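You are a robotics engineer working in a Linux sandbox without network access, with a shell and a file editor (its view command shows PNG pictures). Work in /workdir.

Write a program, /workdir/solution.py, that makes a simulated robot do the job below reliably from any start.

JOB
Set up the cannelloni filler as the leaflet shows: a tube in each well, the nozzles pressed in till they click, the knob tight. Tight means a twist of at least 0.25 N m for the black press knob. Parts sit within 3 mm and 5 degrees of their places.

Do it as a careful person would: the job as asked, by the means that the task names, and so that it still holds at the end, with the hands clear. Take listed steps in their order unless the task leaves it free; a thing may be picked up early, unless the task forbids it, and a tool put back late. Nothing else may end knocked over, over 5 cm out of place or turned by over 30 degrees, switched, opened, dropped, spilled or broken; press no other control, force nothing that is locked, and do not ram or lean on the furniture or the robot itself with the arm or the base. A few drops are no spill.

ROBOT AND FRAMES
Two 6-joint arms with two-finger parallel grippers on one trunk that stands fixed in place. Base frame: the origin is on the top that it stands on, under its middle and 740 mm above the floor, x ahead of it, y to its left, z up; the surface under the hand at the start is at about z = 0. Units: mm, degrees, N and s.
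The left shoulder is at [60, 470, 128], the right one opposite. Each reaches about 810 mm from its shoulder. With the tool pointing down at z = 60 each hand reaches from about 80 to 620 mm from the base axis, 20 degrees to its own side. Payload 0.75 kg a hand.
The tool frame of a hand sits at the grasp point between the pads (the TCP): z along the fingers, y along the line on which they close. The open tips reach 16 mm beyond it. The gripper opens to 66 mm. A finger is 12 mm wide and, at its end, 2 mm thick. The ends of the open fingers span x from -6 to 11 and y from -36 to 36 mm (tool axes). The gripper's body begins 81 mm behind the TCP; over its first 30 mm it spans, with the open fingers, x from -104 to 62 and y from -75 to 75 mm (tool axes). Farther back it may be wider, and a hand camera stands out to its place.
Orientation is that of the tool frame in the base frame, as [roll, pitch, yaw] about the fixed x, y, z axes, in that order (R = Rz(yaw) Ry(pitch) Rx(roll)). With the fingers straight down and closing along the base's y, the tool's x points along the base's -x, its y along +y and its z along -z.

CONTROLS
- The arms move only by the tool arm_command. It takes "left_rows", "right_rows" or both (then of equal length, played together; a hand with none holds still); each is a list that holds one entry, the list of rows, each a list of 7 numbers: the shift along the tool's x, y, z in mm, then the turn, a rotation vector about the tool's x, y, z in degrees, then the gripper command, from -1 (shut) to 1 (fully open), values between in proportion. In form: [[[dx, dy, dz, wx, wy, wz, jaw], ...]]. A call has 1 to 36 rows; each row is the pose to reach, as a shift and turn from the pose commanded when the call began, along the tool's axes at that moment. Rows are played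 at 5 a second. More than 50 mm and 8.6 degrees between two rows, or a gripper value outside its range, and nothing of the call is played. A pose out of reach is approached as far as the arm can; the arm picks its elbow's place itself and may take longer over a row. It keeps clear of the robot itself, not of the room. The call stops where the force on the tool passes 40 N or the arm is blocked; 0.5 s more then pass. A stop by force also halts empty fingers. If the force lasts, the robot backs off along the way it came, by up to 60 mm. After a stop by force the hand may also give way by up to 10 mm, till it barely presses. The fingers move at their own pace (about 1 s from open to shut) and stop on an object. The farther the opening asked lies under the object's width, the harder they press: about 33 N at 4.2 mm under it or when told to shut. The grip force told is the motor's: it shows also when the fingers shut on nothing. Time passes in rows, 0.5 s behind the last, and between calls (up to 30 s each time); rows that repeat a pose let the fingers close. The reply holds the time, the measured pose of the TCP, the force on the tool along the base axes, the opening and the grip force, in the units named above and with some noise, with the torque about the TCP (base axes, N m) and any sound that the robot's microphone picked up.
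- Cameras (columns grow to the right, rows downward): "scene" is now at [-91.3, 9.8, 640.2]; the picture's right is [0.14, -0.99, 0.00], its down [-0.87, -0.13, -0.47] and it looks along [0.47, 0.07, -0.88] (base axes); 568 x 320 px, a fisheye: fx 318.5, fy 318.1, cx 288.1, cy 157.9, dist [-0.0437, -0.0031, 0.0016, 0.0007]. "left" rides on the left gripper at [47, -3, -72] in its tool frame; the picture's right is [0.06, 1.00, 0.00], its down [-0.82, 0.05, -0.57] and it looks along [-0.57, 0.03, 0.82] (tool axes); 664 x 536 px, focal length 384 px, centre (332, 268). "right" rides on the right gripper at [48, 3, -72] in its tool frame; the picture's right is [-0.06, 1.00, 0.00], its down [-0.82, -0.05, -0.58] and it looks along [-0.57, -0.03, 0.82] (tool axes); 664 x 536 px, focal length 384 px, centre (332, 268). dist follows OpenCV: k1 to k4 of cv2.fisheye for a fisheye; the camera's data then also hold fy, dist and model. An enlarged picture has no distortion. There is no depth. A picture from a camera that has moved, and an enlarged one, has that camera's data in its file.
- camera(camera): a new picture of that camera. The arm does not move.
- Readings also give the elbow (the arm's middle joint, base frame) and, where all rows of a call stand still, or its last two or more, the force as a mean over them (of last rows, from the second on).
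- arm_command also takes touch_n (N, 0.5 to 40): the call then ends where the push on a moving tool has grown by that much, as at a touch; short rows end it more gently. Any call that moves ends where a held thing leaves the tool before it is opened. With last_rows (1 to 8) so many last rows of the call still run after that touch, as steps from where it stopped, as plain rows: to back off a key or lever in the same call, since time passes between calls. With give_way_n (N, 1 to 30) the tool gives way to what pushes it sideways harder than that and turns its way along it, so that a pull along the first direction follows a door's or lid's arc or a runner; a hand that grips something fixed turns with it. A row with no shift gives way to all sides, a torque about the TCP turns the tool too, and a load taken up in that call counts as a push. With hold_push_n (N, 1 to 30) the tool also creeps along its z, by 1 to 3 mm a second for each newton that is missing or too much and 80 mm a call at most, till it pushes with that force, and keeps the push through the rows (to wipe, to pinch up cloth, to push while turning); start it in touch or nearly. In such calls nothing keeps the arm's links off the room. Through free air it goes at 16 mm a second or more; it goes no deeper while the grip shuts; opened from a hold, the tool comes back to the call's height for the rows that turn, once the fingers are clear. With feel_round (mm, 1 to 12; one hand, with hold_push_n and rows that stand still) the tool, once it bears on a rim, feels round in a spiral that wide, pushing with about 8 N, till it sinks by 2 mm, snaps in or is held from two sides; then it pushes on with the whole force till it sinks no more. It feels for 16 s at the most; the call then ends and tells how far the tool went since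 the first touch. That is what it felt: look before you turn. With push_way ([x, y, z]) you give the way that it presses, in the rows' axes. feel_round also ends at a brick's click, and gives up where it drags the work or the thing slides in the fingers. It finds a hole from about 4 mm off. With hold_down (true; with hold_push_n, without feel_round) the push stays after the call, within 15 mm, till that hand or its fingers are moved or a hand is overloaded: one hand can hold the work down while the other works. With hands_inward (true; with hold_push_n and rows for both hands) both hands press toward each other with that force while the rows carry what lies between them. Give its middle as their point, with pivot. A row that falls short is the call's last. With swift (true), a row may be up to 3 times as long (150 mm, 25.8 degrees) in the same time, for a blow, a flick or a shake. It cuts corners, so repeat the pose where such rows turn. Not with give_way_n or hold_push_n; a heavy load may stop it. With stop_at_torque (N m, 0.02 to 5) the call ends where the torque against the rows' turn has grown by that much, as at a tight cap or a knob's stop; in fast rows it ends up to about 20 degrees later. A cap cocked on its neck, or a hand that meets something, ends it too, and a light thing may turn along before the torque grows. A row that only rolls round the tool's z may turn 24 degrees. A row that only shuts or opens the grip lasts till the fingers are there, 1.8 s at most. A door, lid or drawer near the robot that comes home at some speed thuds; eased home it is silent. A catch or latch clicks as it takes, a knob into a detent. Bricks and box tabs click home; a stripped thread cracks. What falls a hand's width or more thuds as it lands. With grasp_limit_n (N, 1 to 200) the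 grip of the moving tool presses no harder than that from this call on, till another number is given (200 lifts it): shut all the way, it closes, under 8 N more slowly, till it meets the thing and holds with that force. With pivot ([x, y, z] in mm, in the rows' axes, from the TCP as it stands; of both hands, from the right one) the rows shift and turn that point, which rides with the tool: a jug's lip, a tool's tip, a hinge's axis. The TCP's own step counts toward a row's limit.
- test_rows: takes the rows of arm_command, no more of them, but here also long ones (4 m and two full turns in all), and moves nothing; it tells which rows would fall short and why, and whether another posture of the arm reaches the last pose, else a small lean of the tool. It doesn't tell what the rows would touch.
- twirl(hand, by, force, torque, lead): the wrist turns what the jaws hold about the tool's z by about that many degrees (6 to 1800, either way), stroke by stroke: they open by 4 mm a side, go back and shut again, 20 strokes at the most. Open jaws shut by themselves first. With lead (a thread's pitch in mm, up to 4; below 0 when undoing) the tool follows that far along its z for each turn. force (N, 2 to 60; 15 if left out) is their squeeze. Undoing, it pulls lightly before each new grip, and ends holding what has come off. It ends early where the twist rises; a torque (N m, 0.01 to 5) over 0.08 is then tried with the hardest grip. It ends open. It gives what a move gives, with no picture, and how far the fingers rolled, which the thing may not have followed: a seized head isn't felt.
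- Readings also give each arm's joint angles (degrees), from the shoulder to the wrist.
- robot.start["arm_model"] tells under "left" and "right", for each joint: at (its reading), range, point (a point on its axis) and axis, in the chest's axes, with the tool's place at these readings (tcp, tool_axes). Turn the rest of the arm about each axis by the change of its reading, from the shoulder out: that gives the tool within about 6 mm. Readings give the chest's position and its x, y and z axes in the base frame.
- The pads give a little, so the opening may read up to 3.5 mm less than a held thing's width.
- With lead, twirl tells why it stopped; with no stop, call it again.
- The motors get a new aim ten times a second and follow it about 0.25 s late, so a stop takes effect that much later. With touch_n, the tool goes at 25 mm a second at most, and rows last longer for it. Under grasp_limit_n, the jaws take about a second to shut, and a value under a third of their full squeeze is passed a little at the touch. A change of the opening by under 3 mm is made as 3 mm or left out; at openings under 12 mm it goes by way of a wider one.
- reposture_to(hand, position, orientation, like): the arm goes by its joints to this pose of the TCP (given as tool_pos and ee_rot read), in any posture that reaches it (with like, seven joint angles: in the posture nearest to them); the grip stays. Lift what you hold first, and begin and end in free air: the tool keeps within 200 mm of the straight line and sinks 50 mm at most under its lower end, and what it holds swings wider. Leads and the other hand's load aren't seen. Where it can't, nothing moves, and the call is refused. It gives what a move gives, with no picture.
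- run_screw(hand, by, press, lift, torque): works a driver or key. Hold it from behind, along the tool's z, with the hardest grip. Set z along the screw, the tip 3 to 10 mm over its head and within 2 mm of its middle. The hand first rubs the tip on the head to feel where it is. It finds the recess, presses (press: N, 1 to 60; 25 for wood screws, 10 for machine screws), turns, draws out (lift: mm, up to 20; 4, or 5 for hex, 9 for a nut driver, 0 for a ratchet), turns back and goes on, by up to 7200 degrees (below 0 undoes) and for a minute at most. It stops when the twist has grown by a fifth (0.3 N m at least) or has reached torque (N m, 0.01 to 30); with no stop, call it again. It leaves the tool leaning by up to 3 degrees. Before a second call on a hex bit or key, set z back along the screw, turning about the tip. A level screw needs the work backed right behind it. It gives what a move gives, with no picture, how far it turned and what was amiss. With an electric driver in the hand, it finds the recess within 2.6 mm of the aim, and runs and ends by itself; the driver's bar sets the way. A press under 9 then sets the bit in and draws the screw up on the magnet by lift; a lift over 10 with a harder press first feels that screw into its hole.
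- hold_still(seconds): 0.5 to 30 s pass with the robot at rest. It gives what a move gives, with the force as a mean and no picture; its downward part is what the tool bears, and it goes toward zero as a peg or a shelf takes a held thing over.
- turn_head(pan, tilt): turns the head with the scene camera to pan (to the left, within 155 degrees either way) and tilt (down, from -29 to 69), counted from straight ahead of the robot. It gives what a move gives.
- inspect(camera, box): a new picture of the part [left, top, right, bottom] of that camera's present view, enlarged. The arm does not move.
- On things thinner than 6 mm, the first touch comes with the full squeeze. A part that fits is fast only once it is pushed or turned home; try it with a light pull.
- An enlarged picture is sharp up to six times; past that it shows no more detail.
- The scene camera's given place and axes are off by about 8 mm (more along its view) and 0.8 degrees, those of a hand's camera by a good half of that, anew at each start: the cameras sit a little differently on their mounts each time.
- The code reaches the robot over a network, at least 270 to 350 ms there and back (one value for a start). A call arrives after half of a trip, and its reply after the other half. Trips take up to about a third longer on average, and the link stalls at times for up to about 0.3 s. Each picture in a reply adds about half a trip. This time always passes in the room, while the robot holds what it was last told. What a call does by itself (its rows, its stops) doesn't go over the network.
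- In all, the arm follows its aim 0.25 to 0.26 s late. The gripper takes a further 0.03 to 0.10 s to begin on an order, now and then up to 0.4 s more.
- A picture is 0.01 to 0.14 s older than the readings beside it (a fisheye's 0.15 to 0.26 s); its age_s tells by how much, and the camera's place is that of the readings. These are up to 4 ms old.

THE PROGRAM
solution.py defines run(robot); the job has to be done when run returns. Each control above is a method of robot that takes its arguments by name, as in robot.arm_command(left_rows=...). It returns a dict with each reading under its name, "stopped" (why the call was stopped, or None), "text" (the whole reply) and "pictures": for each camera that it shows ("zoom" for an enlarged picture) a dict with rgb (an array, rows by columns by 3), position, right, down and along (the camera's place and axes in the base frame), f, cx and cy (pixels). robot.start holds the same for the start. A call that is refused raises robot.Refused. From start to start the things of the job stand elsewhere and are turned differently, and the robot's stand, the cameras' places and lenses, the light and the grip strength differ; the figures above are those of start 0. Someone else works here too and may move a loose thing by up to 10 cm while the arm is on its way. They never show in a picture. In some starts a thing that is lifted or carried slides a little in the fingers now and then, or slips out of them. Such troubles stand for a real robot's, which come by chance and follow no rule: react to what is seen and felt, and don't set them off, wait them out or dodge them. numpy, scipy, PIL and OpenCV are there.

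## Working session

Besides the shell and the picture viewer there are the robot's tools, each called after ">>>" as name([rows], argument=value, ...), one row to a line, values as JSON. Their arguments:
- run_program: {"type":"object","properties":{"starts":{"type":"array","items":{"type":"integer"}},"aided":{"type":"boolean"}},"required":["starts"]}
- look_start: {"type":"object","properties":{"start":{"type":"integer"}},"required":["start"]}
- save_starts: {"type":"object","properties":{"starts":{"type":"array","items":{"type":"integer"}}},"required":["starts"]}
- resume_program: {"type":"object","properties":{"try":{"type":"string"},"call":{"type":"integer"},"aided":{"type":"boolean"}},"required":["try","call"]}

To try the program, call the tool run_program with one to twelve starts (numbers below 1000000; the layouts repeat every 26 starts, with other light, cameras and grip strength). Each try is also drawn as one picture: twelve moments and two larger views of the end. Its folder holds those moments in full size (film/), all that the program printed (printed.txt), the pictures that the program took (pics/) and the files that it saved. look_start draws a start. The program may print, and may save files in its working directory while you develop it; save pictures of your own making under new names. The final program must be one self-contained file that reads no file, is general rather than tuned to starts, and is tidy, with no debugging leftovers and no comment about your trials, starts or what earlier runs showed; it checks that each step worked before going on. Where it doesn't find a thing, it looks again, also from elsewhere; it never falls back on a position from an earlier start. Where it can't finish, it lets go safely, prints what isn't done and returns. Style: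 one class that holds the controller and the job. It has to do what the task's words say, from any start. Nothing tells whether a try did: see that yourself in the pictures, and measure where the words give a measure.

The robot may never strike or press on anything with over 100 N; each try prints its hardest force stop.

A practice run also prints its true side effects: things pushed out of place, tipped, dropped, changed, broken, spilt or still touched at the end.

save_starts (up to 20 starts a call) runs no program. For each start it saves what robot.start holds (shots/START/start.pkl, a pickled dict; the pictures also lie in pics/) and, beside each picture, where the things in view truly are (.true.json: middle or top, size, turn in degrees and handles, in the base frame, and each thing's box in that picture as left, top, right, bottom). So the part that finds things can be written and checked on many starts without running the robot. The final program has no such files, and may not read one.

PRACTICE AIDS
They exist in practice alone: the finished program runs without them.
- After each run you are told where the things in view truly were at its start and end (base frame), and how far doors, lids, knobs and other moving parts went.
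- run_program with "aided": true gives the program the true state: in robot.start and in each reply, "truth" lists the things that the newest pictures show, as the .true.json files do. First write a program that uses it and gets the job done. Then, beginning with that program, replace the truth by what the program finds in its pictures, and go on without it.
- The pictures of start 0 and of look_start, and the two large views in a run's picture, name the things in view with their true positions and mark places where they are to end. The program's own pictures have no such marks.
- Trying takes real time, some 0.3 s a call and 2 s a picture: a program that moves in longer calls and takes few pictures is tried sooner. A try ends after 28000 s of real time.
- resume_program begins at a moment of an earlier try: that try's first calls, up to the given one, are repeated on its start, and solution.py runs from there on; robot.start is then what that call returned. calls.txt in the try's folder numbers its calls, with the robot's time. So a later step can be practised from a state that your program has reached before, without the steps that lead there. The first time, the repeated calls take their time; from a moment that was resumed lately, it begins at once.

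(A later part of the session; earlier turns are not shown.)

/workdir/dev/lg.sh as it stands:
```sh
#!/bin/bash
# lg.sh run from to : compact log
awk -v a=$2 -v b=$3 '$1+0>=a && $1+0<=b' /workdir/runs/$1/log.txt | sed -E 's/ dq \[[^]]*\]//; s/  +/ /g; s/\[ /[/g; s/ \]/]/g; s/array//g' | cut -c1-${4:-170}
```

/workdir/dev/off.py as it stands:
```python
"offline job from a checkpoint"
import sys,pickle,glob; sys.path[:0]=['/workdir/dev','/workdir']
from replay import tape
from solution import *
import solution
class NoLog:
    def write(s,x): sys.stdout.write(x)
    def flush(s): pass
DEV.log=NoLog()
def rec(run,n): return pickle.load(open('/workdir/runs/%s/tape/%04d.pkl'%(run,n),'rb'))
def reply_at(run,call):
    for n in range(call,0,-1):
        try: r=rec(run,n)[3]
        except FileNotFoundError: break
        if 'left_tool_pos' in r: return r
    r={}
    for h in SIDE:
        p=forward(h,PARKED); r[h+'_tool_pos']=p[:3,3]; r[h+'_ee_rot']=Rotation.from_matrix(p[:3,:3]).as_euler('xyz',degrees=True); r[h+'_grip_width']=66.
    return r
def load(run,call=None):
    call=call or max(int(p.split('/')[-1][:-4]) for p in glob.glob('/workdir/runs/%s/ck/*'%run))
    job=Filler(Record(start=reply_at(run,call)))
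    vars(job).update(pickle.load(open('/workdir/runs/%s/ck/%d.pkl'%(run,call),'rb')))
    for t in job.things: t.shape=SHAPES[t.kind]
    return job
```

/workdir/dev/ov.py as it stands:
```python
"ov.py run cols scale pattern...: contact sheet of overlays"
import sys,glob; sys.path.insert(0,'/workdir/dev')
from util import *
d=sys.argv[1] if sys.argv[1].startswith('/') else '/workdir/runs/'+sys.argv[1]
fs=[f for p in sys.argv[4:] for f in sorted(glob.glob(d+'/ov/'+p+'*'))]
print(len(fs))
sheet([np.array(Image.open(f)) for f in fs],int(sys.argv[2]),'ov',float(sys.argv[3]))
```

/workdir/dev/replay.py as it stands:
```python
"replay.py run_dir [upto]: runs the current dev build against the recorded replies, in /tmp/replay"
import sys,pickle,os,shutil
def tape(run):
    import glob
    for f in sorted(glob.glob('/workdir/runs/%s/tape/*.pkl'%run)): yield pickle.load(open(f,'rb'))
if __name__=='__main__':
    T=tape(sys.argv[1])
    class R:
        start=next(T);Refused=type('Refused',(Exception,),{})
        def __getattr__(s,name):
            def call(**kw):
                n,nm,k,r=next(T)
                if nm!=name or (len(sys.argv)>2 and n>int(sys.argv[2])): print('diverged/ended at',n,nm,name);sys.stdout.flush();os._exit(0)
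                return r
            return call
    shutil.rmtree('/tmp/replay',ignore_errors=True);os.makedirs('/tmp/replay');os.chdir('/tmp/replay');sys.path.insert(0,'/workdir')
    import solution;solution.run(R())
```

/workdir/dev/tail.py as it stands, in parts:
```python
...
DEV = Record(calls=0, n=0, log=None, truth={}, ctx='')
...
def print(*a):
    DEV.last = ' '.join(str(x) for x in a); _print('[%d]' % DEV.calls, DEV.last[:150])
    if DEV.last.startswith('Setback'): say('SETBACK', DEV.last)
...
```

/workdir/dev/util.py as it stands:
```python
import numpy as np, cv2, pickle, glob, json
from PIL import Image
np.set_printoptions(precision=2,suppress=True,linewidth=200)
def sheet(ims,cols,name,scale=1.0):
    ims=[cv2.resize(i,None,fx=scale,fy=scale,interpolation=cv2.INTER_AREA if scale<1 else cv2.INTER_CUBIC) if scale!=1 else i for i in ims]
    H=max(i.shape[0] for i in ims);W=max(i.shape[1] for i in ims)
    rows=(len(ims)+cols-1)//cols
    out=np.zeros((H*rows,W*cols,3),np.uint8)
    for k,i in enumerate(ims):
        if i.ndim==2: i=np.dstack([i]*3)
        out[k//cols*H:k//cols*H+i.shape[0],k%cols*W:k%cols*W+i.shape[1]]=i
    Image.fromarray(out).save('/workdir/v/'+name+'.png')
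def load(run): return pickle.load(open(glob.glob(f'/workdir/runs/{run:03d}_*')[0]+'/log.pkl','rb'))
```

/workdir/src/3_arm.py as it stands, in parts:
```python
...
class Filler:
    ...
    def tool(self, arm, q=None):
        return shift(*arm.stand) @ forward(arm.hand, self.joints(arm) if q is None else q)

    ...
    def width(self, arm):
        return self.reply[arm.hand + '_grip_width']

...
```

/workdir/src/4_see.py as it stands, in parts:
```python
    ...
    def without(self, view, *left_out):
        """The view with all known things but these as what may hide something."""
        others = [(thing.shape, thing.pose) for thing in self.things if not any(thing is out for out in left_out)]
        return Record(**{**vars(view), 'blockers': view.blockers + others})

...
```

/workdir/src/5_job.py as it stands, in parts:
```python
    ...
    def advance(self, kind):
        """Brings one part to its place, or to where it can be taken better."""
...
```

```bash
cd /workdir && bash dev/lg.sh 051_start1081 424 462 150; echo; bash dev/lg.sh 051_start1005 377 402 150; echo ...;  bash dev/lg.sh 051_start1005 444 470 150
```

```text
424 SURVEY bas[323 60 20] lea[537 98 0] blo[262 -140 18] pis[425 -154 20] bar[352 -361 28] kno[512 -346 9]
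424 TRUTH
424 ADVANCE barrel cpu 79 wall 1054
424 PLAN barrel 0.2s ('right', ([352.2, -360.6, 0.]), 'tilt 20', 'cost 9.8', 'slot', ([0., 0., 8.]))
425 travel/cross r 12 pad [420.7 -339.4 86.2] err [1. 0. 1.9] F [1.4 0. 2.8] w 26.0 0.0
426 fit refit barrel share 0.85 n 100 [0.9 -0.6 -1.2 -0.3 -0.4 0.1]
427 pick/glide r 4 pad [416.4 -333.8 64.1] err [-0.6 0.3 -1.4] F [0.7 0.7 2.1] w 26.0 0.1
428 pick/glide r 6 pad [413.5 -326.9 41.1] err [0.8 -0.3 0.] F [1.5 0.6 1.9] w 26.0 0.0
429 pick/set_jaws r 3 pad [412.9 -326.3 40.2] err [-0.6 0.6 -0.9] F [0.9 0. 3.] w 2.0 26.3
430 lift/glide r 6 pad [411.7 -327.5 63.4] err [-1.8 -0.6 -2.7] F [0.9 0.4 -6.] w 2.0 26.3
431 fit measure_grip barrel share 0.93 n 53 [-0.9 0.3 -1.3 -0.2 0.4 -0.4]
433 travel/cross r 48 pad [345.4 -3.4 247.5] err [-2.2 0.6 -1.7] F [0.1 1.1 1.7] w 2.0 25.6
434 fit measure_grip barrel share 0.72 n 41 [0.1 0. -0.5 -0.2 -0.1 -0.1]
434 fit measure_grip barrel share 0.72 n 47 [-0.2 -0.2 -1.2 0.5 -3.6 -0.1]
434 fit measure_grip barrel share 0.72 n 46 [-0.3 -0.2 -1.5 0.5 -3.7 0.]
434 fit measure_disc disc share 0.87 n 283 [-0.8 0.1 -0.3 -0. 0. 0.8]
435 put/glide r 13 pad [351.5 -4.7 167.4] err [3. -0.8 -1.6] F [5.6 11.8 0.4] w 2.0 26.2
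436 settle/nudge r 3 pad [349.6 -3.6 169.8] err [0.8 -0.1 0.5] F [4.2 10. 0.9] w 2.0 25.8
437 settle/nudge r 3 pad [348.3 -3.4 170.6] err [-0.3 0.2 0.8] F [6.2 11.3 1.] w 2.0 26.2
438 lower/nudge r 6 pad [349.3 -3.7 162.7] err [0.4 -0.9 5.3] F [-3.3 -7.7 2.7] w 2.0 26.5
439 lower/wiggle r 22 pad [349.9 -2.2 162.6] err [1. 0.7 5.2] F [-4.5 -10.4 -0.6] w 2.0 25.8
440 put/glide r 12 pad [347.6 -4.4 248.5] err [-0.9 -0.5 0.6] F [-5.4 -10.3 -6.4] w 2.0 26.3
441 fit measure_grip barrel share 0.75 n 48 [0.1 0. -0. -0.2 0.2 -0.1]
441 fit measure_disc disc share 0.89 n 263 [-0.7 0.4 -0.5 0. -0. -0.1]
442 put/glide r 11 pad [348.2 -3.5 168.3] err [0.1 0.3 -0.2] F [1. 1.9 2.3] w 2.0 25.7
443 lower/nudge r 5 pad [349.4 -3.6 161.9] err [1.1 -0.4 5.7] F [-3.5 -5.4 4.] w 2.0 26.2
444 lower/wiggle r 22 pad [350.1 -3. 162.4] err [1.8 0.2 6.2] F [-4.6 -9.5 1.8] w 2.0 26.0
445 put/glide r 12 pad [346.6 -4.1 246.9] err [-1.5 -0.4 -0.6] F [-5.1 -10.9 -7.1] w 2.0 26.3
446 fit measure_grip barrel share 0.70 n 46 [-0. 0.1 -0. -0.2 0.3 -0.1]
446 fit measure_grip barrel share 0.74 n 49 [0.1 0.3 0.2 -0.9 1. -0.4]
446 fit measure_grip barrel share 0.78 n 52 [0.3 0.3 0.2 -0.8 0.9 -0.5]
446 fit measure_disc disc share 0.88 n 267 [-0.2 0.2 -0.3 0.1 -0.1 -0.4]
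447 put/glide r 11 pad [347.3 -2.2 169.5] err [0.5 1.9 0.7] F [1. 2.6 1.8] w 2.0 25.8
448 settle/nudge r 3 pad [347.3 -4.1 168.1] err [0.7 0.3 -1.6] F [5.1 11.3 0.7] w 2.0 26.5
449 lower/nudge r 5 pad [347.6 -3.5 160.7] err [0.5 -0.1 4.] F [0.2 0.4 5.3] w 2.0 26.4
450 lower/wiggle r 22 pad [346.7 -4.6 159.7] err [-0.4 -1.2 3.] F [-4. -8.6 -3.6] w 2.0 25.7
451 lower/nudge r 3 pad [346.7 -4.5 159.8] err [-0.4 -1.1 3.1] F [-4.9 -8.6 -2.3] w 2.0 26.3
452 fit measure_grip barrel share 0.69 n 31 [-0.1 0.1 0.1 -0.3 -0.1 -0.1]
452 fit measure_grip barrel share 0.74 n 40 [-0.1 0.1 0. -0.1 -0.1 -0.1]
452 fit measure_grip barrel share 0.72 n 41 [-0.4 -0.3 -0.3 1.2 -0.9 0.6]
453 fit measure_disc disc share 0.96 n 113 [-0.7 0.7 -0.9 0.1 -0.1 0.1]
453 skew 0.6
454 let_go/set_jaws r 3 pad [347.5 -3.6 161.] err [0.4 -0.2 4.3] F [-4.7 -8.4 -3.4] w 12.9 0.1
455 let_go/glide r 7 pad [331.4 -9.8 199.5] err [-0.3 -0.9 0.9] F [0.5 0.5 -4.] w 12.9 0.0
456 travel/cross r 6 pad [281.1 5.1 288.6] err [0.4 -0.6 -0.2] F [2. 4.6 1.3] w 66.1 0.1
457 fit measure_disc disc share 0.95 n 299 [0.8 -0.9 -1. -0.1 -0.1 -0.1]
457 skew 0.5
457 fit check barrel share 0.82 n 118 [0.4 -0.3 1.4 0.1 -0.2 -0.]
457 ADVANCE piston cpu 82 wall 1146
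457 PLAN piston 0.2s ('right', ([425.3, -153.8, 0.3]), 'tilt 25', 'cost 8.0', 'slot', ([0., 0., 140.]))
459 travel/cross r 41 pad [431.5 -171.1 72.9] err [-0.2 0.4 0.8] F [2. 0.7 1.6] w 47.9 0.0
460 fit refit piston share 1.00 n 121 [0.6 0.7 -0.2 0.1 -0.1 0.2]
461 pick/glide r 4 pad [429.5 -165. 54.6] err [-0.1 -1.7 -0.1] F [-0.1 -0.6 2.2] w 47.9 0.0
462 pick/glide r 6 pad [426.5 -152.1 31.8] err [0.6 0.9 0.7] F [1.7 0.6 2.9] w 47.9 0.1

377 fit check nozzle share 0.88 n 44 [2.7 -0.5 -1.3 0.2 0.3 -0.]
377 fit measure_disc disc share 0.90 n 294 [0.6 -1.3 0.2 0.1 -0.1 0.6]
377 ADVANCE barrel cpu 79 wall 885
377 PLAN barrel 0.2s ('right', ([310.2, -449.6, 0.1]), 'tilt 10', 'cost 12.1', 'slot', ([0., 0., 8.]))
378 travel/cross r 21 pad [353.8 -504.2 85.5] err [2.3 1.2 -0.9] F [6. 0.6 -0.5] w 26.4 0.1
379 fit refit barrel share 0.73 n 52 [1.9 2.3 -0.1 -0.5 -0.4 4.3]
380 pick/glide r 4 pad [349.8 -505.2 68.8] err [-0.4 -0.8 0.5] F [0.2 -0.1 3.4] w 26.4 0.0
381 pick/glide r 6 pad [346.2 -507.1 41.9] err [-0.1 -0.1 -0.8] F [0.4 0.4 2.4] w 26.4 0.1
382 pick/set_jaws r 3 pad [346.3 -507. 41.6] err [0.1 0. -0.3] F [1.2 0. 2.6] w 1.9 29.1
383 lift/glide r 6 pad [344.4 -507. 67.4] err [-1.8 0. 0.5] F [1.1 0.4 -4.6] w 1.9 29.2
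384 fit measure_grip barrel share 0.62 n 21 [0.9 -0.2 0. -0.3 0.3 -0.2]
384 fit measure_grip barrel share 0.91 n 32 [1.2 -0.4 0.2 -0.6 -0.2 -0.7]
385 travel/cross r 22 pad [249.1 -57.5 247.5] err [-0.5 2.1 -2.4] F [4.1 8.5 2.] w 1.9 29.6
386 fit measure_grip barrel share 0.53 n 18 [-0. 0. -0.2 0. 0.1 0.]
386 fit measure_grip barrel share 0.82 n 28 [0.3 1.2 -1.6 -3.9 -1.5 -0.6]
386 fit measure_disc disc share 0.85 n 270 [-0.2 -0.1 -0.8 -0.1 -0.2 0.]
387 put/glide r 10 pad [248.2 -60.7 169.2] err [0.2 -0.6 0.9] F [0. 0.1 0.7] w 1.9 29.2
388 settle/nudge r 3 pad [248.1 -60. 169.2] err [0.4 0.2 -0.4] F [-2.8 -5.5 -2.3] w 1.9 29.1
389 lower/nudge r 6 pad [248.9 -58.6 164.6] err [0.6 0.4 8.3] F [-3.3 -6. 5.8] w 2.2 29.5
390 lower/wiggle r 22 pad [249.6 -59.3 160.6] err [1.3 -0.3 4.3] F [-4.6 -5.4 1.6] w 2.2 29.0
391 put/glide r 12 pad [248.6 -62.1 246.6] err [0.6 -2. -0.7] F [-4.5 -6.4 -5.2] w 1.9 29.6
392 fit measure_grip barrel share 0.83 n 29 [-0.2 -0.1 0.9 -0.1 0.1 -0.]
392 fit measure_disc disc share 0.91 n 288 [-0.7 -0.5 -1.1 -0.2 -0.2 0.4]
393 put/glide r 10 pad [248.6 -60.5 169.5] err [0.5 0.6 0.5] F [0.1 0.4 1.7] w 1.9 28.7
394 settle/nudge r 3 pad [248.6 -60.7 169.] err [0.4 0.9 -0.6] F [4. 6.1 -1.9] w 1.9 29.0
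395 settle/nudge r 3 pad [248.6 -61. 168.8] err [0.4 0.5 -0.2] F [4.4 7.9 -0.5] w 1.9 29.0
396 lower/nudge r 5 pad [248.1 -60.9 165.1] err [-0.7 -0.2 8.] F [-2.8 -3.8 7.1] w 2.1 29.4
397 lower/wiggle r 22 pad [250.1 -61.2 161.3] err [1.3 -0.5 4.2] F [-3.6 -7.4 -0.6] w 2.1 28.7
398 put/glide r 12 pad [245.7 -62.7 247.1] err [-2.5 -1.5 -0.8] F [-2.2 -4.7 -3.7] w 1.9 29.0
399 fit measure_grip barrel share 0.82 n 28 [-0.3 -0. 0.8 -0.3 -0.3 -0.]
399 fit measure_disc disc share 0.96 n 294 [-0.9 -0.3 -1.1 -0.2 -0.2 0.6]
400 put/glide r 10 pad [248.3 -60.7 172.3] err [1. 1.2 2.4] F [0.3 0.9 2.6] w 1.9 29.2
401 settle/nudge r 3 pad [247. -62.1 168.8] err [-0.1 0. -1.1] F [1.5 3.2 2.6] w 1.9 28.9
402 lower/nudge r 5 pad [246.7 -61.2 166.5] err [-1. 0.3 8.6] F [-4.8 -7.3 9.2] w 2.1 29.2
...
444 SURVEY bas[315 -39 20] lea[526 -41 0] blo[255 -240 18] pis[387 -244 21] bar[170 152 28] kno[529 -393 10]
444 TRUTH
444 ADVANCE barrel cpu 85 wall 1111
444 PLAN barrel 0.3s ('right', ([169.7, 152.1, 0.]), 'tilt 10', 'cost 12.2', 'slot', ([0., 0., 8.]))
446 travel/cross r 37 pad [198. 87.7 86.7] err [0.5 -0.8 0.4] F [-0.9 0.2 3.4] w 26.1 0.1
447 fit refit barrel share 0.88 n 87 [-2. 0.1 -0.4 -0.5 -0. 0.1]
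448 pick/glide r 4 pad [198. 91.6 67.1] err [-0.2 1.1 -0.7] F [-2.8 -9.4 -0.3] w 26.1 0.0
449 pick/glide r 6 pad [202.2 93.8 43.4] err [0.1 1.1 1.2] F [0. 0.8 1.3] w 26.1 0.1
450 pick/set_jaws r 3 pad [203.2 93.5 43.4] err [1. -0.3 0.] F [-0.3 1.2 2.9] w 1.9 29.2
451 lift/glide r 6 pad [202.8 91.7 63.3] err [0.6 -2.1 -5.] F [0.2 3.1 -5.2] w 1.9 28.6
452 fit measure_grip barrel share 0.92 n 35 [-0.1 0.3 0.2 -0.7 0.6 -0.1]
453 travel/cross r 15 pad [335.2 -106.8 250.1] err [0.5 -1.4 -2.3] F [5.5 9.3 2.7] w 1.9 29.2
454 fit measure_grip barrel share 0.84 n 31 [-0. 0.2 3.1 -0.3 -0.3 0.1]
454 fit measure_disc disc share 0.86 n 297 [0.1 -0. -0. -0. -0. -0.1]
455 put/glide r 10 pad [335. -103. 176.4] err [0.9 2.3 -0.1] F [1.5 2.4 0.8] w 1.9 28.7
456 settle/nudge r 3 pad [335. -104.7 176.9] err [0.8 0.7 0.3] F [4.5 7.7 0.7] w 1.9 29.5
457 settle/nudge r 3 pad [333.6 -106.8 176.5] err [-0.4 -1.4 -0.4] F [5.3 7.7 0.4] w 1.9 28.9
458 settle/nudge r 3 pad [333.9 -105.8 176.8] err [0. -0.5 0.3] F [-1.7 -3. -1.1] w 1.9 29.1
459 lower/nudge r 6 pad [334.6 -103.6 168.9] err [-0.2 0.9 4.3] F [-3.4 -4.6 1.8] w 1.9 28.8
460 lower/wiggle r 23 pad [334.3 -103.9 168.3] err [-0.4 0.6 3.7] F [-4.6 -5.4 -0.8] w 1.9 29.2
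461 lower/nudge r 3 pad [334.4 -103.8 168.5] err [-0.3 0.7 3.9] F [-4.5 -5.8 -0.9] w 1.9 28.6
462 fit measure_grip barrel share 0.84 n 31 [-0.3 0.1 1.3 -0.4 0. -0.1]
463 fit measure_disc disc share 0.93 n 94 [-0.2 0.8 -0.3 0.1 -0.1 0.5]
463 skew 0.7
464 let_go/set_jaws r 3 pad [334.8 -102.9 168.5] err [0.1 1.5 3.9] F [-1.2 -0.9 1.7] w 12.9 0.2
465 let_go/glide r 7 pad [326.7 -106.2 209.4] err [-1.3 -0.1 0.4] F [0.6 2.2 -2.7] w 12.9 0.0
466 travel/cross r 6 pad [283.9 -49. 240.9] err [0.7 -1. -0.1] F [3.2 8.5 2.9] w 65.5 0.1
467 fit measure_disc disc share 0.92 n 274 [-0.1 1.2 -0.3 -0.1 -0.1 0.1]
467 skew 0.8
467 fit check barrel share 0.90 n 130 [-0.7 -0.2 1.1 0.9 -1.1 0.]
467 ADVANCE piston cpu 87 wall 1179
467 PLAN piston 0.2s ('right', ([387.1, -243.9, 0.8]), 'tilt 25', 'cost 8.7', 'slot', ([0., 0., 140.]))
469 travel/cross r 42 pad [400.5 -257.9 73.3] err [1.2 0.5 0.7] F [1.2 -0.4 2.8] w 47.5 0.0
470 fit refit piston share 1.00 n 138 [-1.1 -0.4 0.3 0.1 0.2 0.1]
```

```bash
cd /workdir && grep -n "barrel" src/1_geometry.py; grep -n "def nozzle_disc" -A16 src/1_geometry.py; grep -n "'barrel'" -A3 src/1_geometry.py; python dev/ov.py 051_start1081 2 1 '367_*' '369_*barrel*' '376_*barrel*'
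```

```text
222:    """The disc with nozzles in the holes of these numbers. Behind the barrel its rim doesn't show."""
261:    'barrel': make_shape(
221:def nozzle_disc(filled=(), rim=True, **traits):
222-    """The disc with nozzles in the holes of these numbers. Behind the barrel its rim doesn't show."""
223-    edges = [circle(16, 30), loop([(x, y, 30) for x, y in six(8.3)], 4)] + rim * [circle(78, 0), circle(78, 15), circle(72, 15)]
224-    solids = [(0, 0, 7.2, 78, 0, 8), (0, 0, 72, 78, 0, 15), (0, 0, 7.2, 16, 0, 30)]
225-    for number, (x, y) in enumerate(six(WELL_CIRCLE)):
226-        edges += [circle(12, 22, x, y), circle(8.3, 23, x, y)] if number in filled else [circle(8.35, 8, x, y)]
227-        solids += [(x, y, 8.3, 12, 8, 22.5)] * (number in filled)
228-    return make_shape(edges, rim * [(0, 0, 0, 78, 15, 78)], solids, **traits)
229-
230-
231-BLOCK = box(-46, 46, -67.5, 67.5, 0, 35)
232-SHEET = apply(turn(Y, 30.4), box(0, 4, -211.5, 211.5, 0, 302))
233-
234-# colour: as the cameras see it. count: how many there are. spin: the turn about its axis after
235-# which it looks the same (0: any). rests: the ways it can lie on the table, as the axis' tilt and the
236-# middle's height. lean: the greatest tilt at which it is looked for on other things. marks: points that
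237-# show its colour. reversible: it is the same with either end up.
261:    'barrel': make_shape(
262-        [circle(r, z) for r, z in ((66.8, 55), (71, 55), (71, 0))], [], [(0, 0, 66.8, 71, 0, 55)],
263-        colour='pale', count=1, spin=0, rests=[(0, 27.5), (90, 71)], lean=60, clear=True, reversible=True,
264-        marks=circle(69, 54)[::6, :3]),
4
```

View /workdir/v/ov.png

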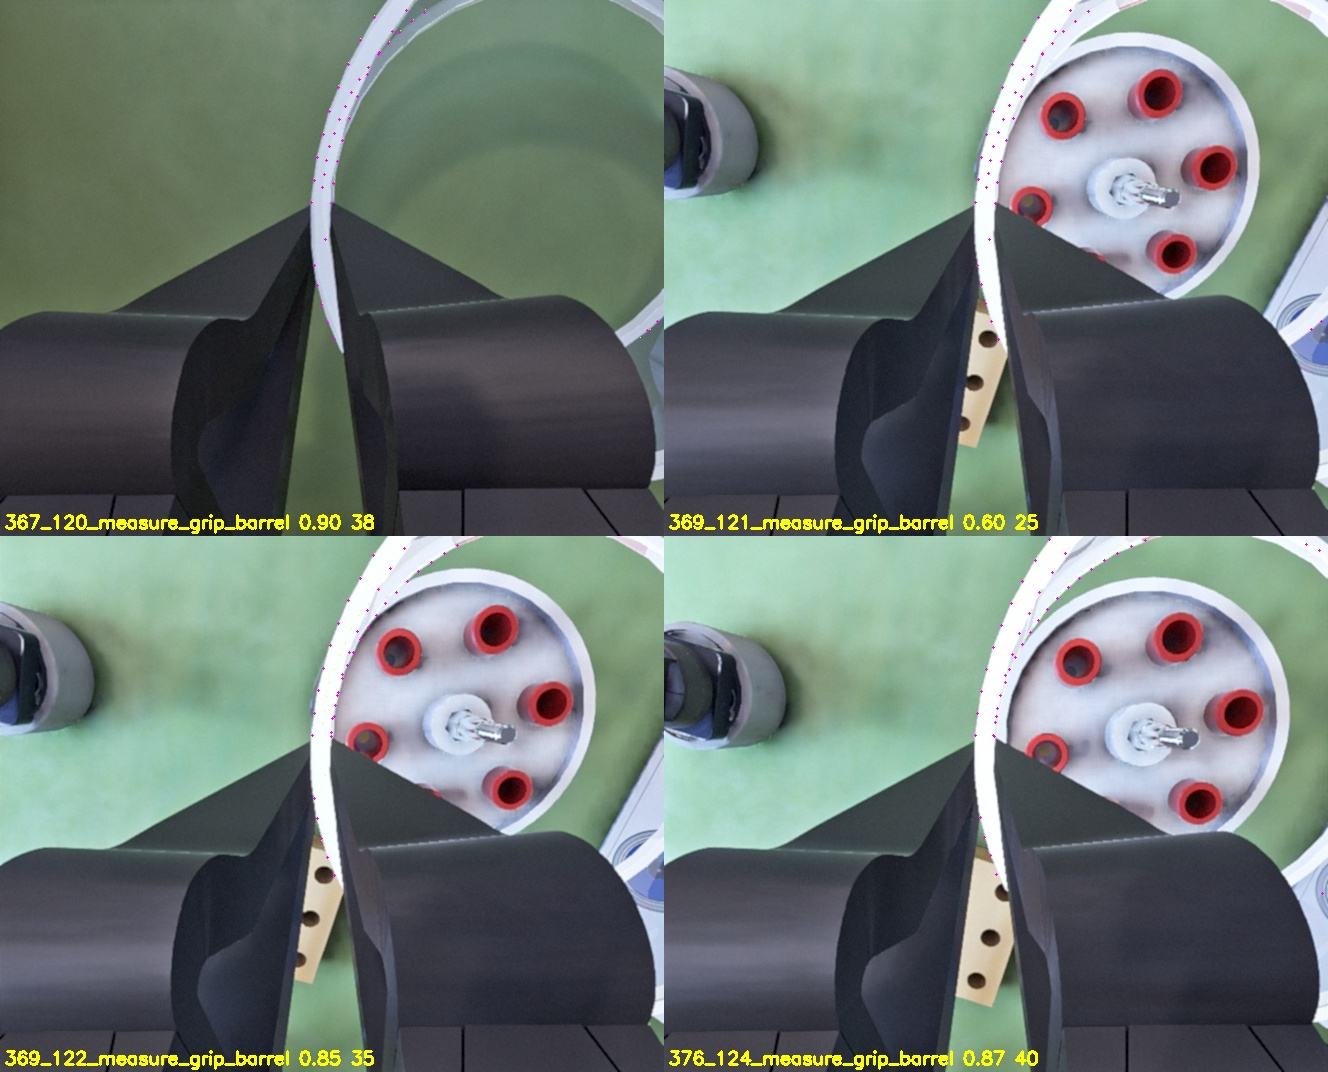

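```bash
cd /workdir && cat > dev/barrels.py <<'EOF'
import glob,re
for f in sorted(glob.glob('/workdir/runs/0[345]*/log.txt')):
    run=f.split('/')[-2]
    if int(run[:3])<31: continue
    out=[];last=None
    for l in open(f):
        m=re.match(r'\s*(\d+)\s+fit measure_grip barrel share (\S+) n (\d+) \[(.*)\]',l)
        if m:
            c=[float(x) for x in m[4].split()]
            if last and last[0]==m[1]:
                if float(m[2])>last[2]: last[2:]=[float(m[2]),c]
            else: last=[m[1],float(m[2]),float(m[2]),c]; out.append(last)
    if out: print(run,len(out),*['%s:%.2f>%.2f%s'%tuple(o) for o in out[:3] if o[1]!=o[2]])
EOF
python dev/barrels.py | sed 's/, / /g' | cut -c1-190
```

```text
031_start78 4 403:0.52>0.85[-1.8 0.1 6.9 0.2 0.4 -0.2]
031_start79 4
031_start80 3
031_start81 3
031_start83 3 378:0.35>0.93[1.7 0.4 0.9 0.4 -1.0 0.9]
031_start84 3
031_start85 3
031_start86 3 384:0.49>0.92[1.8 0.3 -0.7 0.7 0.4 0.8]
031_start87 3 390:0.47>0.93[1.6 -0.2 0.8 -0.8 -0.2 -0.9]
031_start88 3 349:0.31>0.94[1.7 0.4 0.5 0.2 0.6 0.8]
031_start90 3 411:0.50>1.00[1.4 0.3 -0.1 0.2 0.1 0.7]
032_start82 4
034_start104 3
034_start105 3 364:0.60>0.98[-1.8 -0.2 -1.0 0.4 2.4 -0.7]
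034_start106 3 354:0.44>1.00[-3.0 -0.4 0.7 0.7 -0.1 1.4]
034_start107 3
034_start108 3
034_start109 3 393:0.49>1.00[-2.2 0.5 -1.1 -0.2 0.4 -1.1]
034_start110 3 372:0.35>0.98[-2.8 -0.2 -0.5 0.7 0.0 1.4]
034_start82 6 396:0.30>0.94[1.3 0.4 0.0 0.1 0.1 0.6]
037_start16 3
037_start21 4 382:0.46>0.97[-4.9 -1.6 20.0 0.4 -0.1 -1.0] 398:0.37>1.00[-2.5 -0.3 -1.3 1.3 0.3 1.5]
037_start23 3
037_start25 3
038_start16 3
038_start23 3
038_start24 3
038_start25 3
038_start39 3
038_start41 3
038_start43 3 400:0.52>1.00[2.1 0.3 0.7 0.6 0.1 1.1]
038_start45 3 369:0.41>0.97[1.7 0.3 0.4 0.1 0.6 0.8]
038_start46 3 395:0.68>0.95[-1.3 0.2 0.1 -0.9 0.1 -0.8]
038_start48 3 397:0.50>0.97[1.8 0.4 0.2 0.6 -0.5 0.9]
038_start50 3
038_start51 3
040_start130 3
040_start131 3 339:0.70>1.00[-2.0 0.1 -0.3 -0.8 0.6 -1.0] 348:0.62>1.00[-0.9 0.2 0.7 0.1 1.2 -0.4]
040_start132 3
040_start133 3
040_start134 3
040_start135 3
040_start136 3 367:0.25>0.94[1.8 0.5 3.3 -0.4 0.2 1.0]
040_start137 3 405:0.57>0.82[-2.7 0.9 -0.9 -1.2 0.9 -1.5]
040_start138 3 378:0.40>0.97[-3.0 -0.2 0.6 1.5 -0.5 1.5]
040_start139 3
040_start140 3 359:0.59>0.93[-2.1 0.4 -1.3 -0.2 0.2 -1.1]
040_start141 3
044_start132 3
044_start142 3 416:0.73>0.90[-0.6 0.0 1.0 -0.4 -0.8 -0.2]
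044_start144 3
044_start146 3
044_start148 3 348:0.67>0.92[-1.7 0.3 -1.3 -1.0 0.2 -1.1]
044_start149 3 416:0.61>0.85[0.6 -0.5 -2.5 1.9 2.7 0.5]
044_start151 3 389:0.73>0.94[0.4 -0.0 4.0 -0.8 -0.3 0.3]
044_start153 3
044_start154 3 380:0.42>1.00[1.7 -0.3 -0.5 -0.0 0.2 -0.7]
044_start157 4 314:0.36>0.80[-7.1 0.6 21.1 -2.5 -0.5 -2.8] 325:0.56>1.00[2.0 0.3 -0.5 0.4 0.4 0.9]
044_start159 3
051_start1005 14 384:0.62>0.91[1.2 -0.4 0.2 -0.6 -0.2 -0.7] 386:0.53>0.82[0.3 1.2 -1.6 -3.9 -1.5 -0.6]
051_start1024 3 363:0.53>1.00[2.2 -0.2 0.3 -0.9 0.3 -1.1]
051_start1033 3 369:0.44>0.88[1.7 0.7 0.2 -1.9 -2.2 0.3] 372:0.68>0.84[-0.2 -0.2 3.6 -0.3 2.3 0.1]
051_start1037 9 373:0.72>0.83[1.5 -0.6 -3.1 3.1 2.4 -0.1]
051_start1073 3
051_start1076 3 326:0.70>0.95[-2.0 0.3 -0.9 -0.7 0.5 -1.1]
051_start1079 3 362:0.67>1.00[-1.8 -0.0 -1.0 -0.6 0.6 -1.0]
051_start1081 13 369:0.60>0.85[-0.5 0.7 0.4 -2.7 -3.9 -1.1]
051_start1082 3
051_start1101 3 366:0.54>0.89[0.5 0.0 3.4 -0.1 2.5 0.4] 372:0.74>0.89[0.2 0.1 0.6 1.1 1.5 0.3]
051_start1106 3
051_start155 3 362:0.38>0.95[-0.3 0.0 7.5 -1.3 1.3 0.2]
```

```bash
cd /workdir && bash dev/lg.sh 051_start1037 363 442 150 | grep -v -E "settle|pick/|travel|park"
```

```text
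363 fit check nozzle share 0.91 n 51 [0.8 -1.1 -1.8 -0.1 0.7 -0.]
363 fit measure_disc disc share 0.96 n 276 [0.7 -0.3 -0.7 0.2 0.1 1.7]
363 ADVANCE barrel cpu 102 wall 923
363 PLAN barrel 0.2s ('right', ([289.1, -456.4, 0.2]), 'tilt 10', 'cost 12.2', 'slot', ([0., 0., 8.]))
365 fit refit barrel share 0.84 n 57 [-1.6 1.2 -0.2 -0.7 -0.3 -1.5]
370 lift/glide r 6 pad [329.7 -507.6 66.] err [-2.1 -0.4 -1.6] F [0.4 0.1 -5.9] w 2.8 32.7
371 fit measure_grip barrel share 0.90 n 35 [0.3 -0. -0.7 0.2 0.2 -0.]
373 fit measure_grip barrel share 0.72 n 28 [0.1 -0. -0.4 0.3 -0. 0.]
373 fit measure_grip barrel share 0.67 n 24 [0.4 0. -1.2 0.6 -0.8 0.]
373 fit measure_grip barrel share 0.83 n 29 [1.5 -0.6 -3.1 3.1 2.4 -0.1]
373 fit measure_disc disc share 0.88 n 316 [-0.7 -0.8 -0.5 0.1 -0.1 0.3]
374 put/glide r 12 pad [262.8 -4.9 171.7] err [1.3 0.3 5.5] F [3.6 8.9 4.4] w 2.8 32.9
377 lower/nudge r 6 pad [260.5 -4.8 158.1] err [-1.2 -0.5 4.2] F [-3.1 -5.3 4.8] w 2.8 33.5
378 lower/wiggle r 22 pad [259.6 -3.5 157.8] err [-2.1 0.8 3.8] F [-1.9 -3.6 3.5] w 2.8 33.1
379 lower/nudge r 3 pad [259.6 -3.3 157.8] err [-2.1 0.9 3.8] F [-2.8 -3.5 3.2] w 2.8 33.0
380 fit measure_grip barrel share 0.85 n 23 [-1. -0.3 1.3 -0.1 0.2 0.2]
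381 fit measure_disc disc share 0.89 n 67 [-0.7 -0.2 -0.1 0. 0.1 -1.3]
381 skew -0.8
382 let_go/set_jaws r 3 pad [260.8 -3.7 155.6] err [-0.9 0.6 1.6] F [-2.1 -5.2 -0.5] w 12.8 0.0
383 let_go/glide r 7 pad [258.8 -10.6 197.6] err [-2. -1. -1.] F [0.1 1.1 -4.4] w 12.8 0.0
385 fit measure_disc disc share 0.93 n 276 [-0.6 -1.5 -2. 0. -0. 0.]
385 skew -0.7
385 fit check barrel share 0.82 n 123 [-0.4 1.8 4.3 2.5 0.9 -0.]
385 SETBACK Setback: the barrel is not in its place.
385 RECOVER Setback: the barrel is not in its place.
389 SURVEY bas[327 15 20] lea[542 22 4] blo[268 -186 18] pis[404 -183 20] bar[328 13 148] kno[421 -352 10]
389 TRUTH tub[325 59 59] t0 tub[326 -41 59] t0 tub[282 34 59] t0 tub[368 35 59] t0 tub[283 -15 59] t0 tub[370 -15 59] t0
389 ADVANCE barrel cpu 106 wall 974
389 PLAN barrel 0.3s ('left', ([329.3, 12.8, 120.3]), 'tilt 10', 'cost 13.7', 'slot', ([0., 0., 8.]))
391 fit refit barrel share 0.87 n 52 [0.2 1.2 3.7 -4.6 2.9 -0.9]
398 lift/glide l 15 pad [323.4 84.9 249.6] err [0.6 1.9 -1.5] F [-7.1 8.8 -6.4] w 2.0 32.7
399 fit measure_grip barrel share 0.68 n 23 [-0.6 0.1 -0. 0.5 -0.5 -0.]
399 fit measure_grip barrel share 0.78 n 28 [0.6 0.8 -1. -2. -5.5 -0.4]
401 fit measure_grip barrel share 0.44 n 16 [0.1 -0. -0.2 -0. 0.1 0.]
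401 fit measure_grip barrel share 0.76 n 29 [0.4 0.8 -0.5 -3.2 2.5 -0.7]
401 fit measure_disc disc share 0.85 n 241 [1.6 -0.7 -0.4 0. -0. -0.]
402 put/glide l 10 pad [263.6 33. 171.4] err [-0.6 -0.2 1.8] F [-0.5 -0.9 1.3] w 2.0 32.5
403 lower/nudge l 6 pad [263.9 30.8 158.9] err [-0.9 -1.2 0.9] F [-3.7 6. -2.2] w 2.0 32.6
404 lower/wiggle l 22 pad [263.3 30.9 158.5] err [-1.5 -1.1 0.4] F [2.2 -6.5 0.8] w 2.0 32.3
405 lower/nudge l 3 pad [263.3 30.9 158.5] err [-1.5 -1.1 0.4] F [3. -8. 1.] w 2.0 32.3
406 fit measure_grip barrel share 1.00 n 23 [-0.1 -0. 0.2 0. -0. -0.]
407 fit measure_disc disc share 0.88 n 81 [0.8 -0.8 -0.7 0. -0.1 2.5]
407 skew 1.7
407 skew 1.7
408 square/glide l 6 pad [263.8 31.9 158.3] err [-0. -0.9 0.8] F [2.2 -6.5 1.3] w 2.0 33.2
409 fit measure_disc disc share 0.90 n 84 [0.6 -1. -0.8 0. -0.1 -0.7]
409 skew 1.1
410 let_go/set_jaws l 3 pad [264.2 33.3 157.4] err [0.3 0.5 -0.1] F [3.4 -7.4 0.3] w 12.8 0.1
411 let_go/glide l 7 pad [263.8 45.5 199.6] err [0.7 2.2 -1.7] F [0.9 -1. -3.2] w 12.8 0.0
413 fit measure_disc disc share 0.94 n 254 [1.7 -0.3 -0.4 0.1 0. 0.1]
413 skew 1.2
413 fit check barrel share 0.51 n 74 [0.4 -0.8 2.6 -1. 1.6 -0.]
413 fit check barrel share 0.50 n 73 [0.3 -2. 3.2 -2.1 1.8 0.]
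413 SETBACK Setback: the barrel is not in its place.
413 RECOVER Setback: the barrel is not in its place.
417 CAND seated barrel [328 14 150] t1 sh0.73 n95 q0.81;
417 CAND seated barrel [327 13 153] t2 sh0.78 n207 q0.84;
417 CAND seated barrel [327 13 153] t1 sh0.74 n99 q0.82;
417 FOUND barrel [327.2 13.1 153.3] tilt 2 survey 4s
417 SURVEY bas[327 15 20] lea[542 22 4] blo[268 -186 18] pis[404 -183 20] kno[421 -352 10] bar[327 13 153]
417 TRUTH tub[325 59 59] t0 tub[326 -41 59] t0 tub[282 34 59] t0 tub[368 35 59] t0 tub[283 -15 59] t0 tub[370 -15 59] t0 bar[328 8 150] t4
417 ADVANCE barrel cpu 113 wall 1032
417 PLAN barrel 0.3s ('left', ([327.7, 12.6, 125.8]), 'tilt 10', 'cost 11.9', 'slot', ([0., 0., 8.]))
419 fit refit barrel share 0.77 n 51 [3.1 -1.3 0.3 -2.2 -0.4 -0.1]
423 lift/glide l 14 pad [261.7 26. 249.9] err [0.2 1.2 -4.2] F [-3.6 7.6 -5.8] w 2.8 32.6
424 fit measure_grip barrel share 0.76 n 28 [0. -0.2 1.5 -0.9 -0.5 -0.1]
426 fit measure_grip barrel share 0.70 n 26 [-0.5 -0. 1.2 0.1 0. -0.]
426 fit measure_grip barrel share 0.76 n 28 [-0.8 0.1 2.4 0.2 0.3 -0.2]
426 fit measure_disc disc share 0.90 n 270 [0.8 -0.4 -0.4 0.1 0.2 -0.4]
427 put/glide l 10 pad [260.3 25.5 176.7] err [-0. -1.3 0.6] F [0.2 -0.6 1.9] w 2.8 33.0
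429 lower/nudge l 5 pad [260.9 26.4 167.] err [-0.2 0.3 2.6] F [-1.2 0.6 3.4] w 2.8 33.2
430 lower/wiggle l 22 pad [260.4 24.9 166.5] err [-0.6 -1.2 2.2] F [3.7 -8.5 1.2] w 2.8 33.2
431 lower/nudge l 3 pad [260.5 25.2 166.5] err [-0.5 -0.9 2.2] F [3.7 -9.1 2.] w 2.8 32.9
432 fit measure_grip barrel share 0.91 n 30 [-0.1 0.2 0.5 -0.3 0. -0.1]
433 fit measure_disc disc share 0.86 n 75 [0.8 -0.8 -1.3 -0. 0. 0.]
433 skew 0.8
434 let_go/set_jaws l 3 pad [261. 26. 165.6] err [-0. -0.2 1.3] F [5. -9.5 1.1] w 13.6 0.1
435 let_go/glide l 7 pad [263.5 35. 208.7] err [0.4 1.6 -0.] F [0.3 -1.5 -3.6] w 13.6 0.0
437 fit measure_disc disc share 0.95 n 294 [1.3 0.3 -1.1 -0.1 0.1 0.2]
437 skew 1.0
437 fit check barrel share 0.69 n 90 [0. -0.2 1. 0.6 0. 0.]
437 fit check barrel share 0.69 n 93 [0.2 0. 1.1 1. -0.4 0.]
437 ADVANCE piston cpu 115 wall 1093
437 PLAN piston 0.2s ('right', ([404.2, -182.5, 0.4]), 'tilt 25', 'cost 8.8', 'slot', ([0., 0., 140.]))
440 fit refit piston share 1.00 n 114 [-0.6 0.2 0.1 -0. -0. -0.]
```

```bash
cd /workdir && cat > dev/barcases.py <<'EOF'
"collects the views of the held barrel"
import sys,os,re,glob,pickle
os.makedirs('/tmp/w/ov',exist_ok=True); os.chdir('/tmp/w'); sys.path.insert(0,'/workdir/dev')
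from off import *
DEV.log=open('/dev/null','w'); solution.overlay=lambda *a:None
class Stop(Exception): pass
cases=[]
for f in sorted(glob.glob('/workdir/runs/0[45]*/log.txt'))+sorted(glob.glob('/workdir/runs/038*/log.txt')):
    run=f.split('/')[-2]
    for call in [int(l.split()[0]) for l in open(f) if 'ADVANCE barrel' in l]:
        try: job=load(run,call)
        except Exception as e: continue
        n=[call]; seq=[]
        class R:
            Refused=Stop
            def __getattr__(s,name):
                def c(**kw):
                    n[0]+=1; r=rec(run,n[0])
                    if r[1]!=name: raise Stop
                    return r[3]
                return c
        job.robot=R(); mg=job.measure_grip
        def spy(arm,view):
            if arm.held.kind=='barrel':
                v=job.without(view,arm.held); seq.append(dict(call=n[0],hand=arm.hand,pose=v.pose,tool=job.tool(arm),grip=arm.grip,width=job.width(arm)))
            return mg(arm,view)
        job.measure_grip=spy
        try: job.advance('barrel')
        except (Stop,RuntimeError,FileNotFoundError): pass
        print(run,call,len(seq),end='; ',flush=True)
        if seq: cases.append((run,seq))
pickle.dump(cases,open('/tmp/barcases.pkl','wb'))
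EOF
time python dev/barcases.py 2>&1 | tail -3
```

```text
    print(run,call,len(seq),end='; ',flush=True)
    ~~~~~^^^^^^^^^^^^^^^^^^^^^^^^^^^^^^^^^^^^^^^
TypeError: print() got an unexpected keyword argument 'end'
real	0m2.196s
user	0m2.203s
sys	0m0.151s
```

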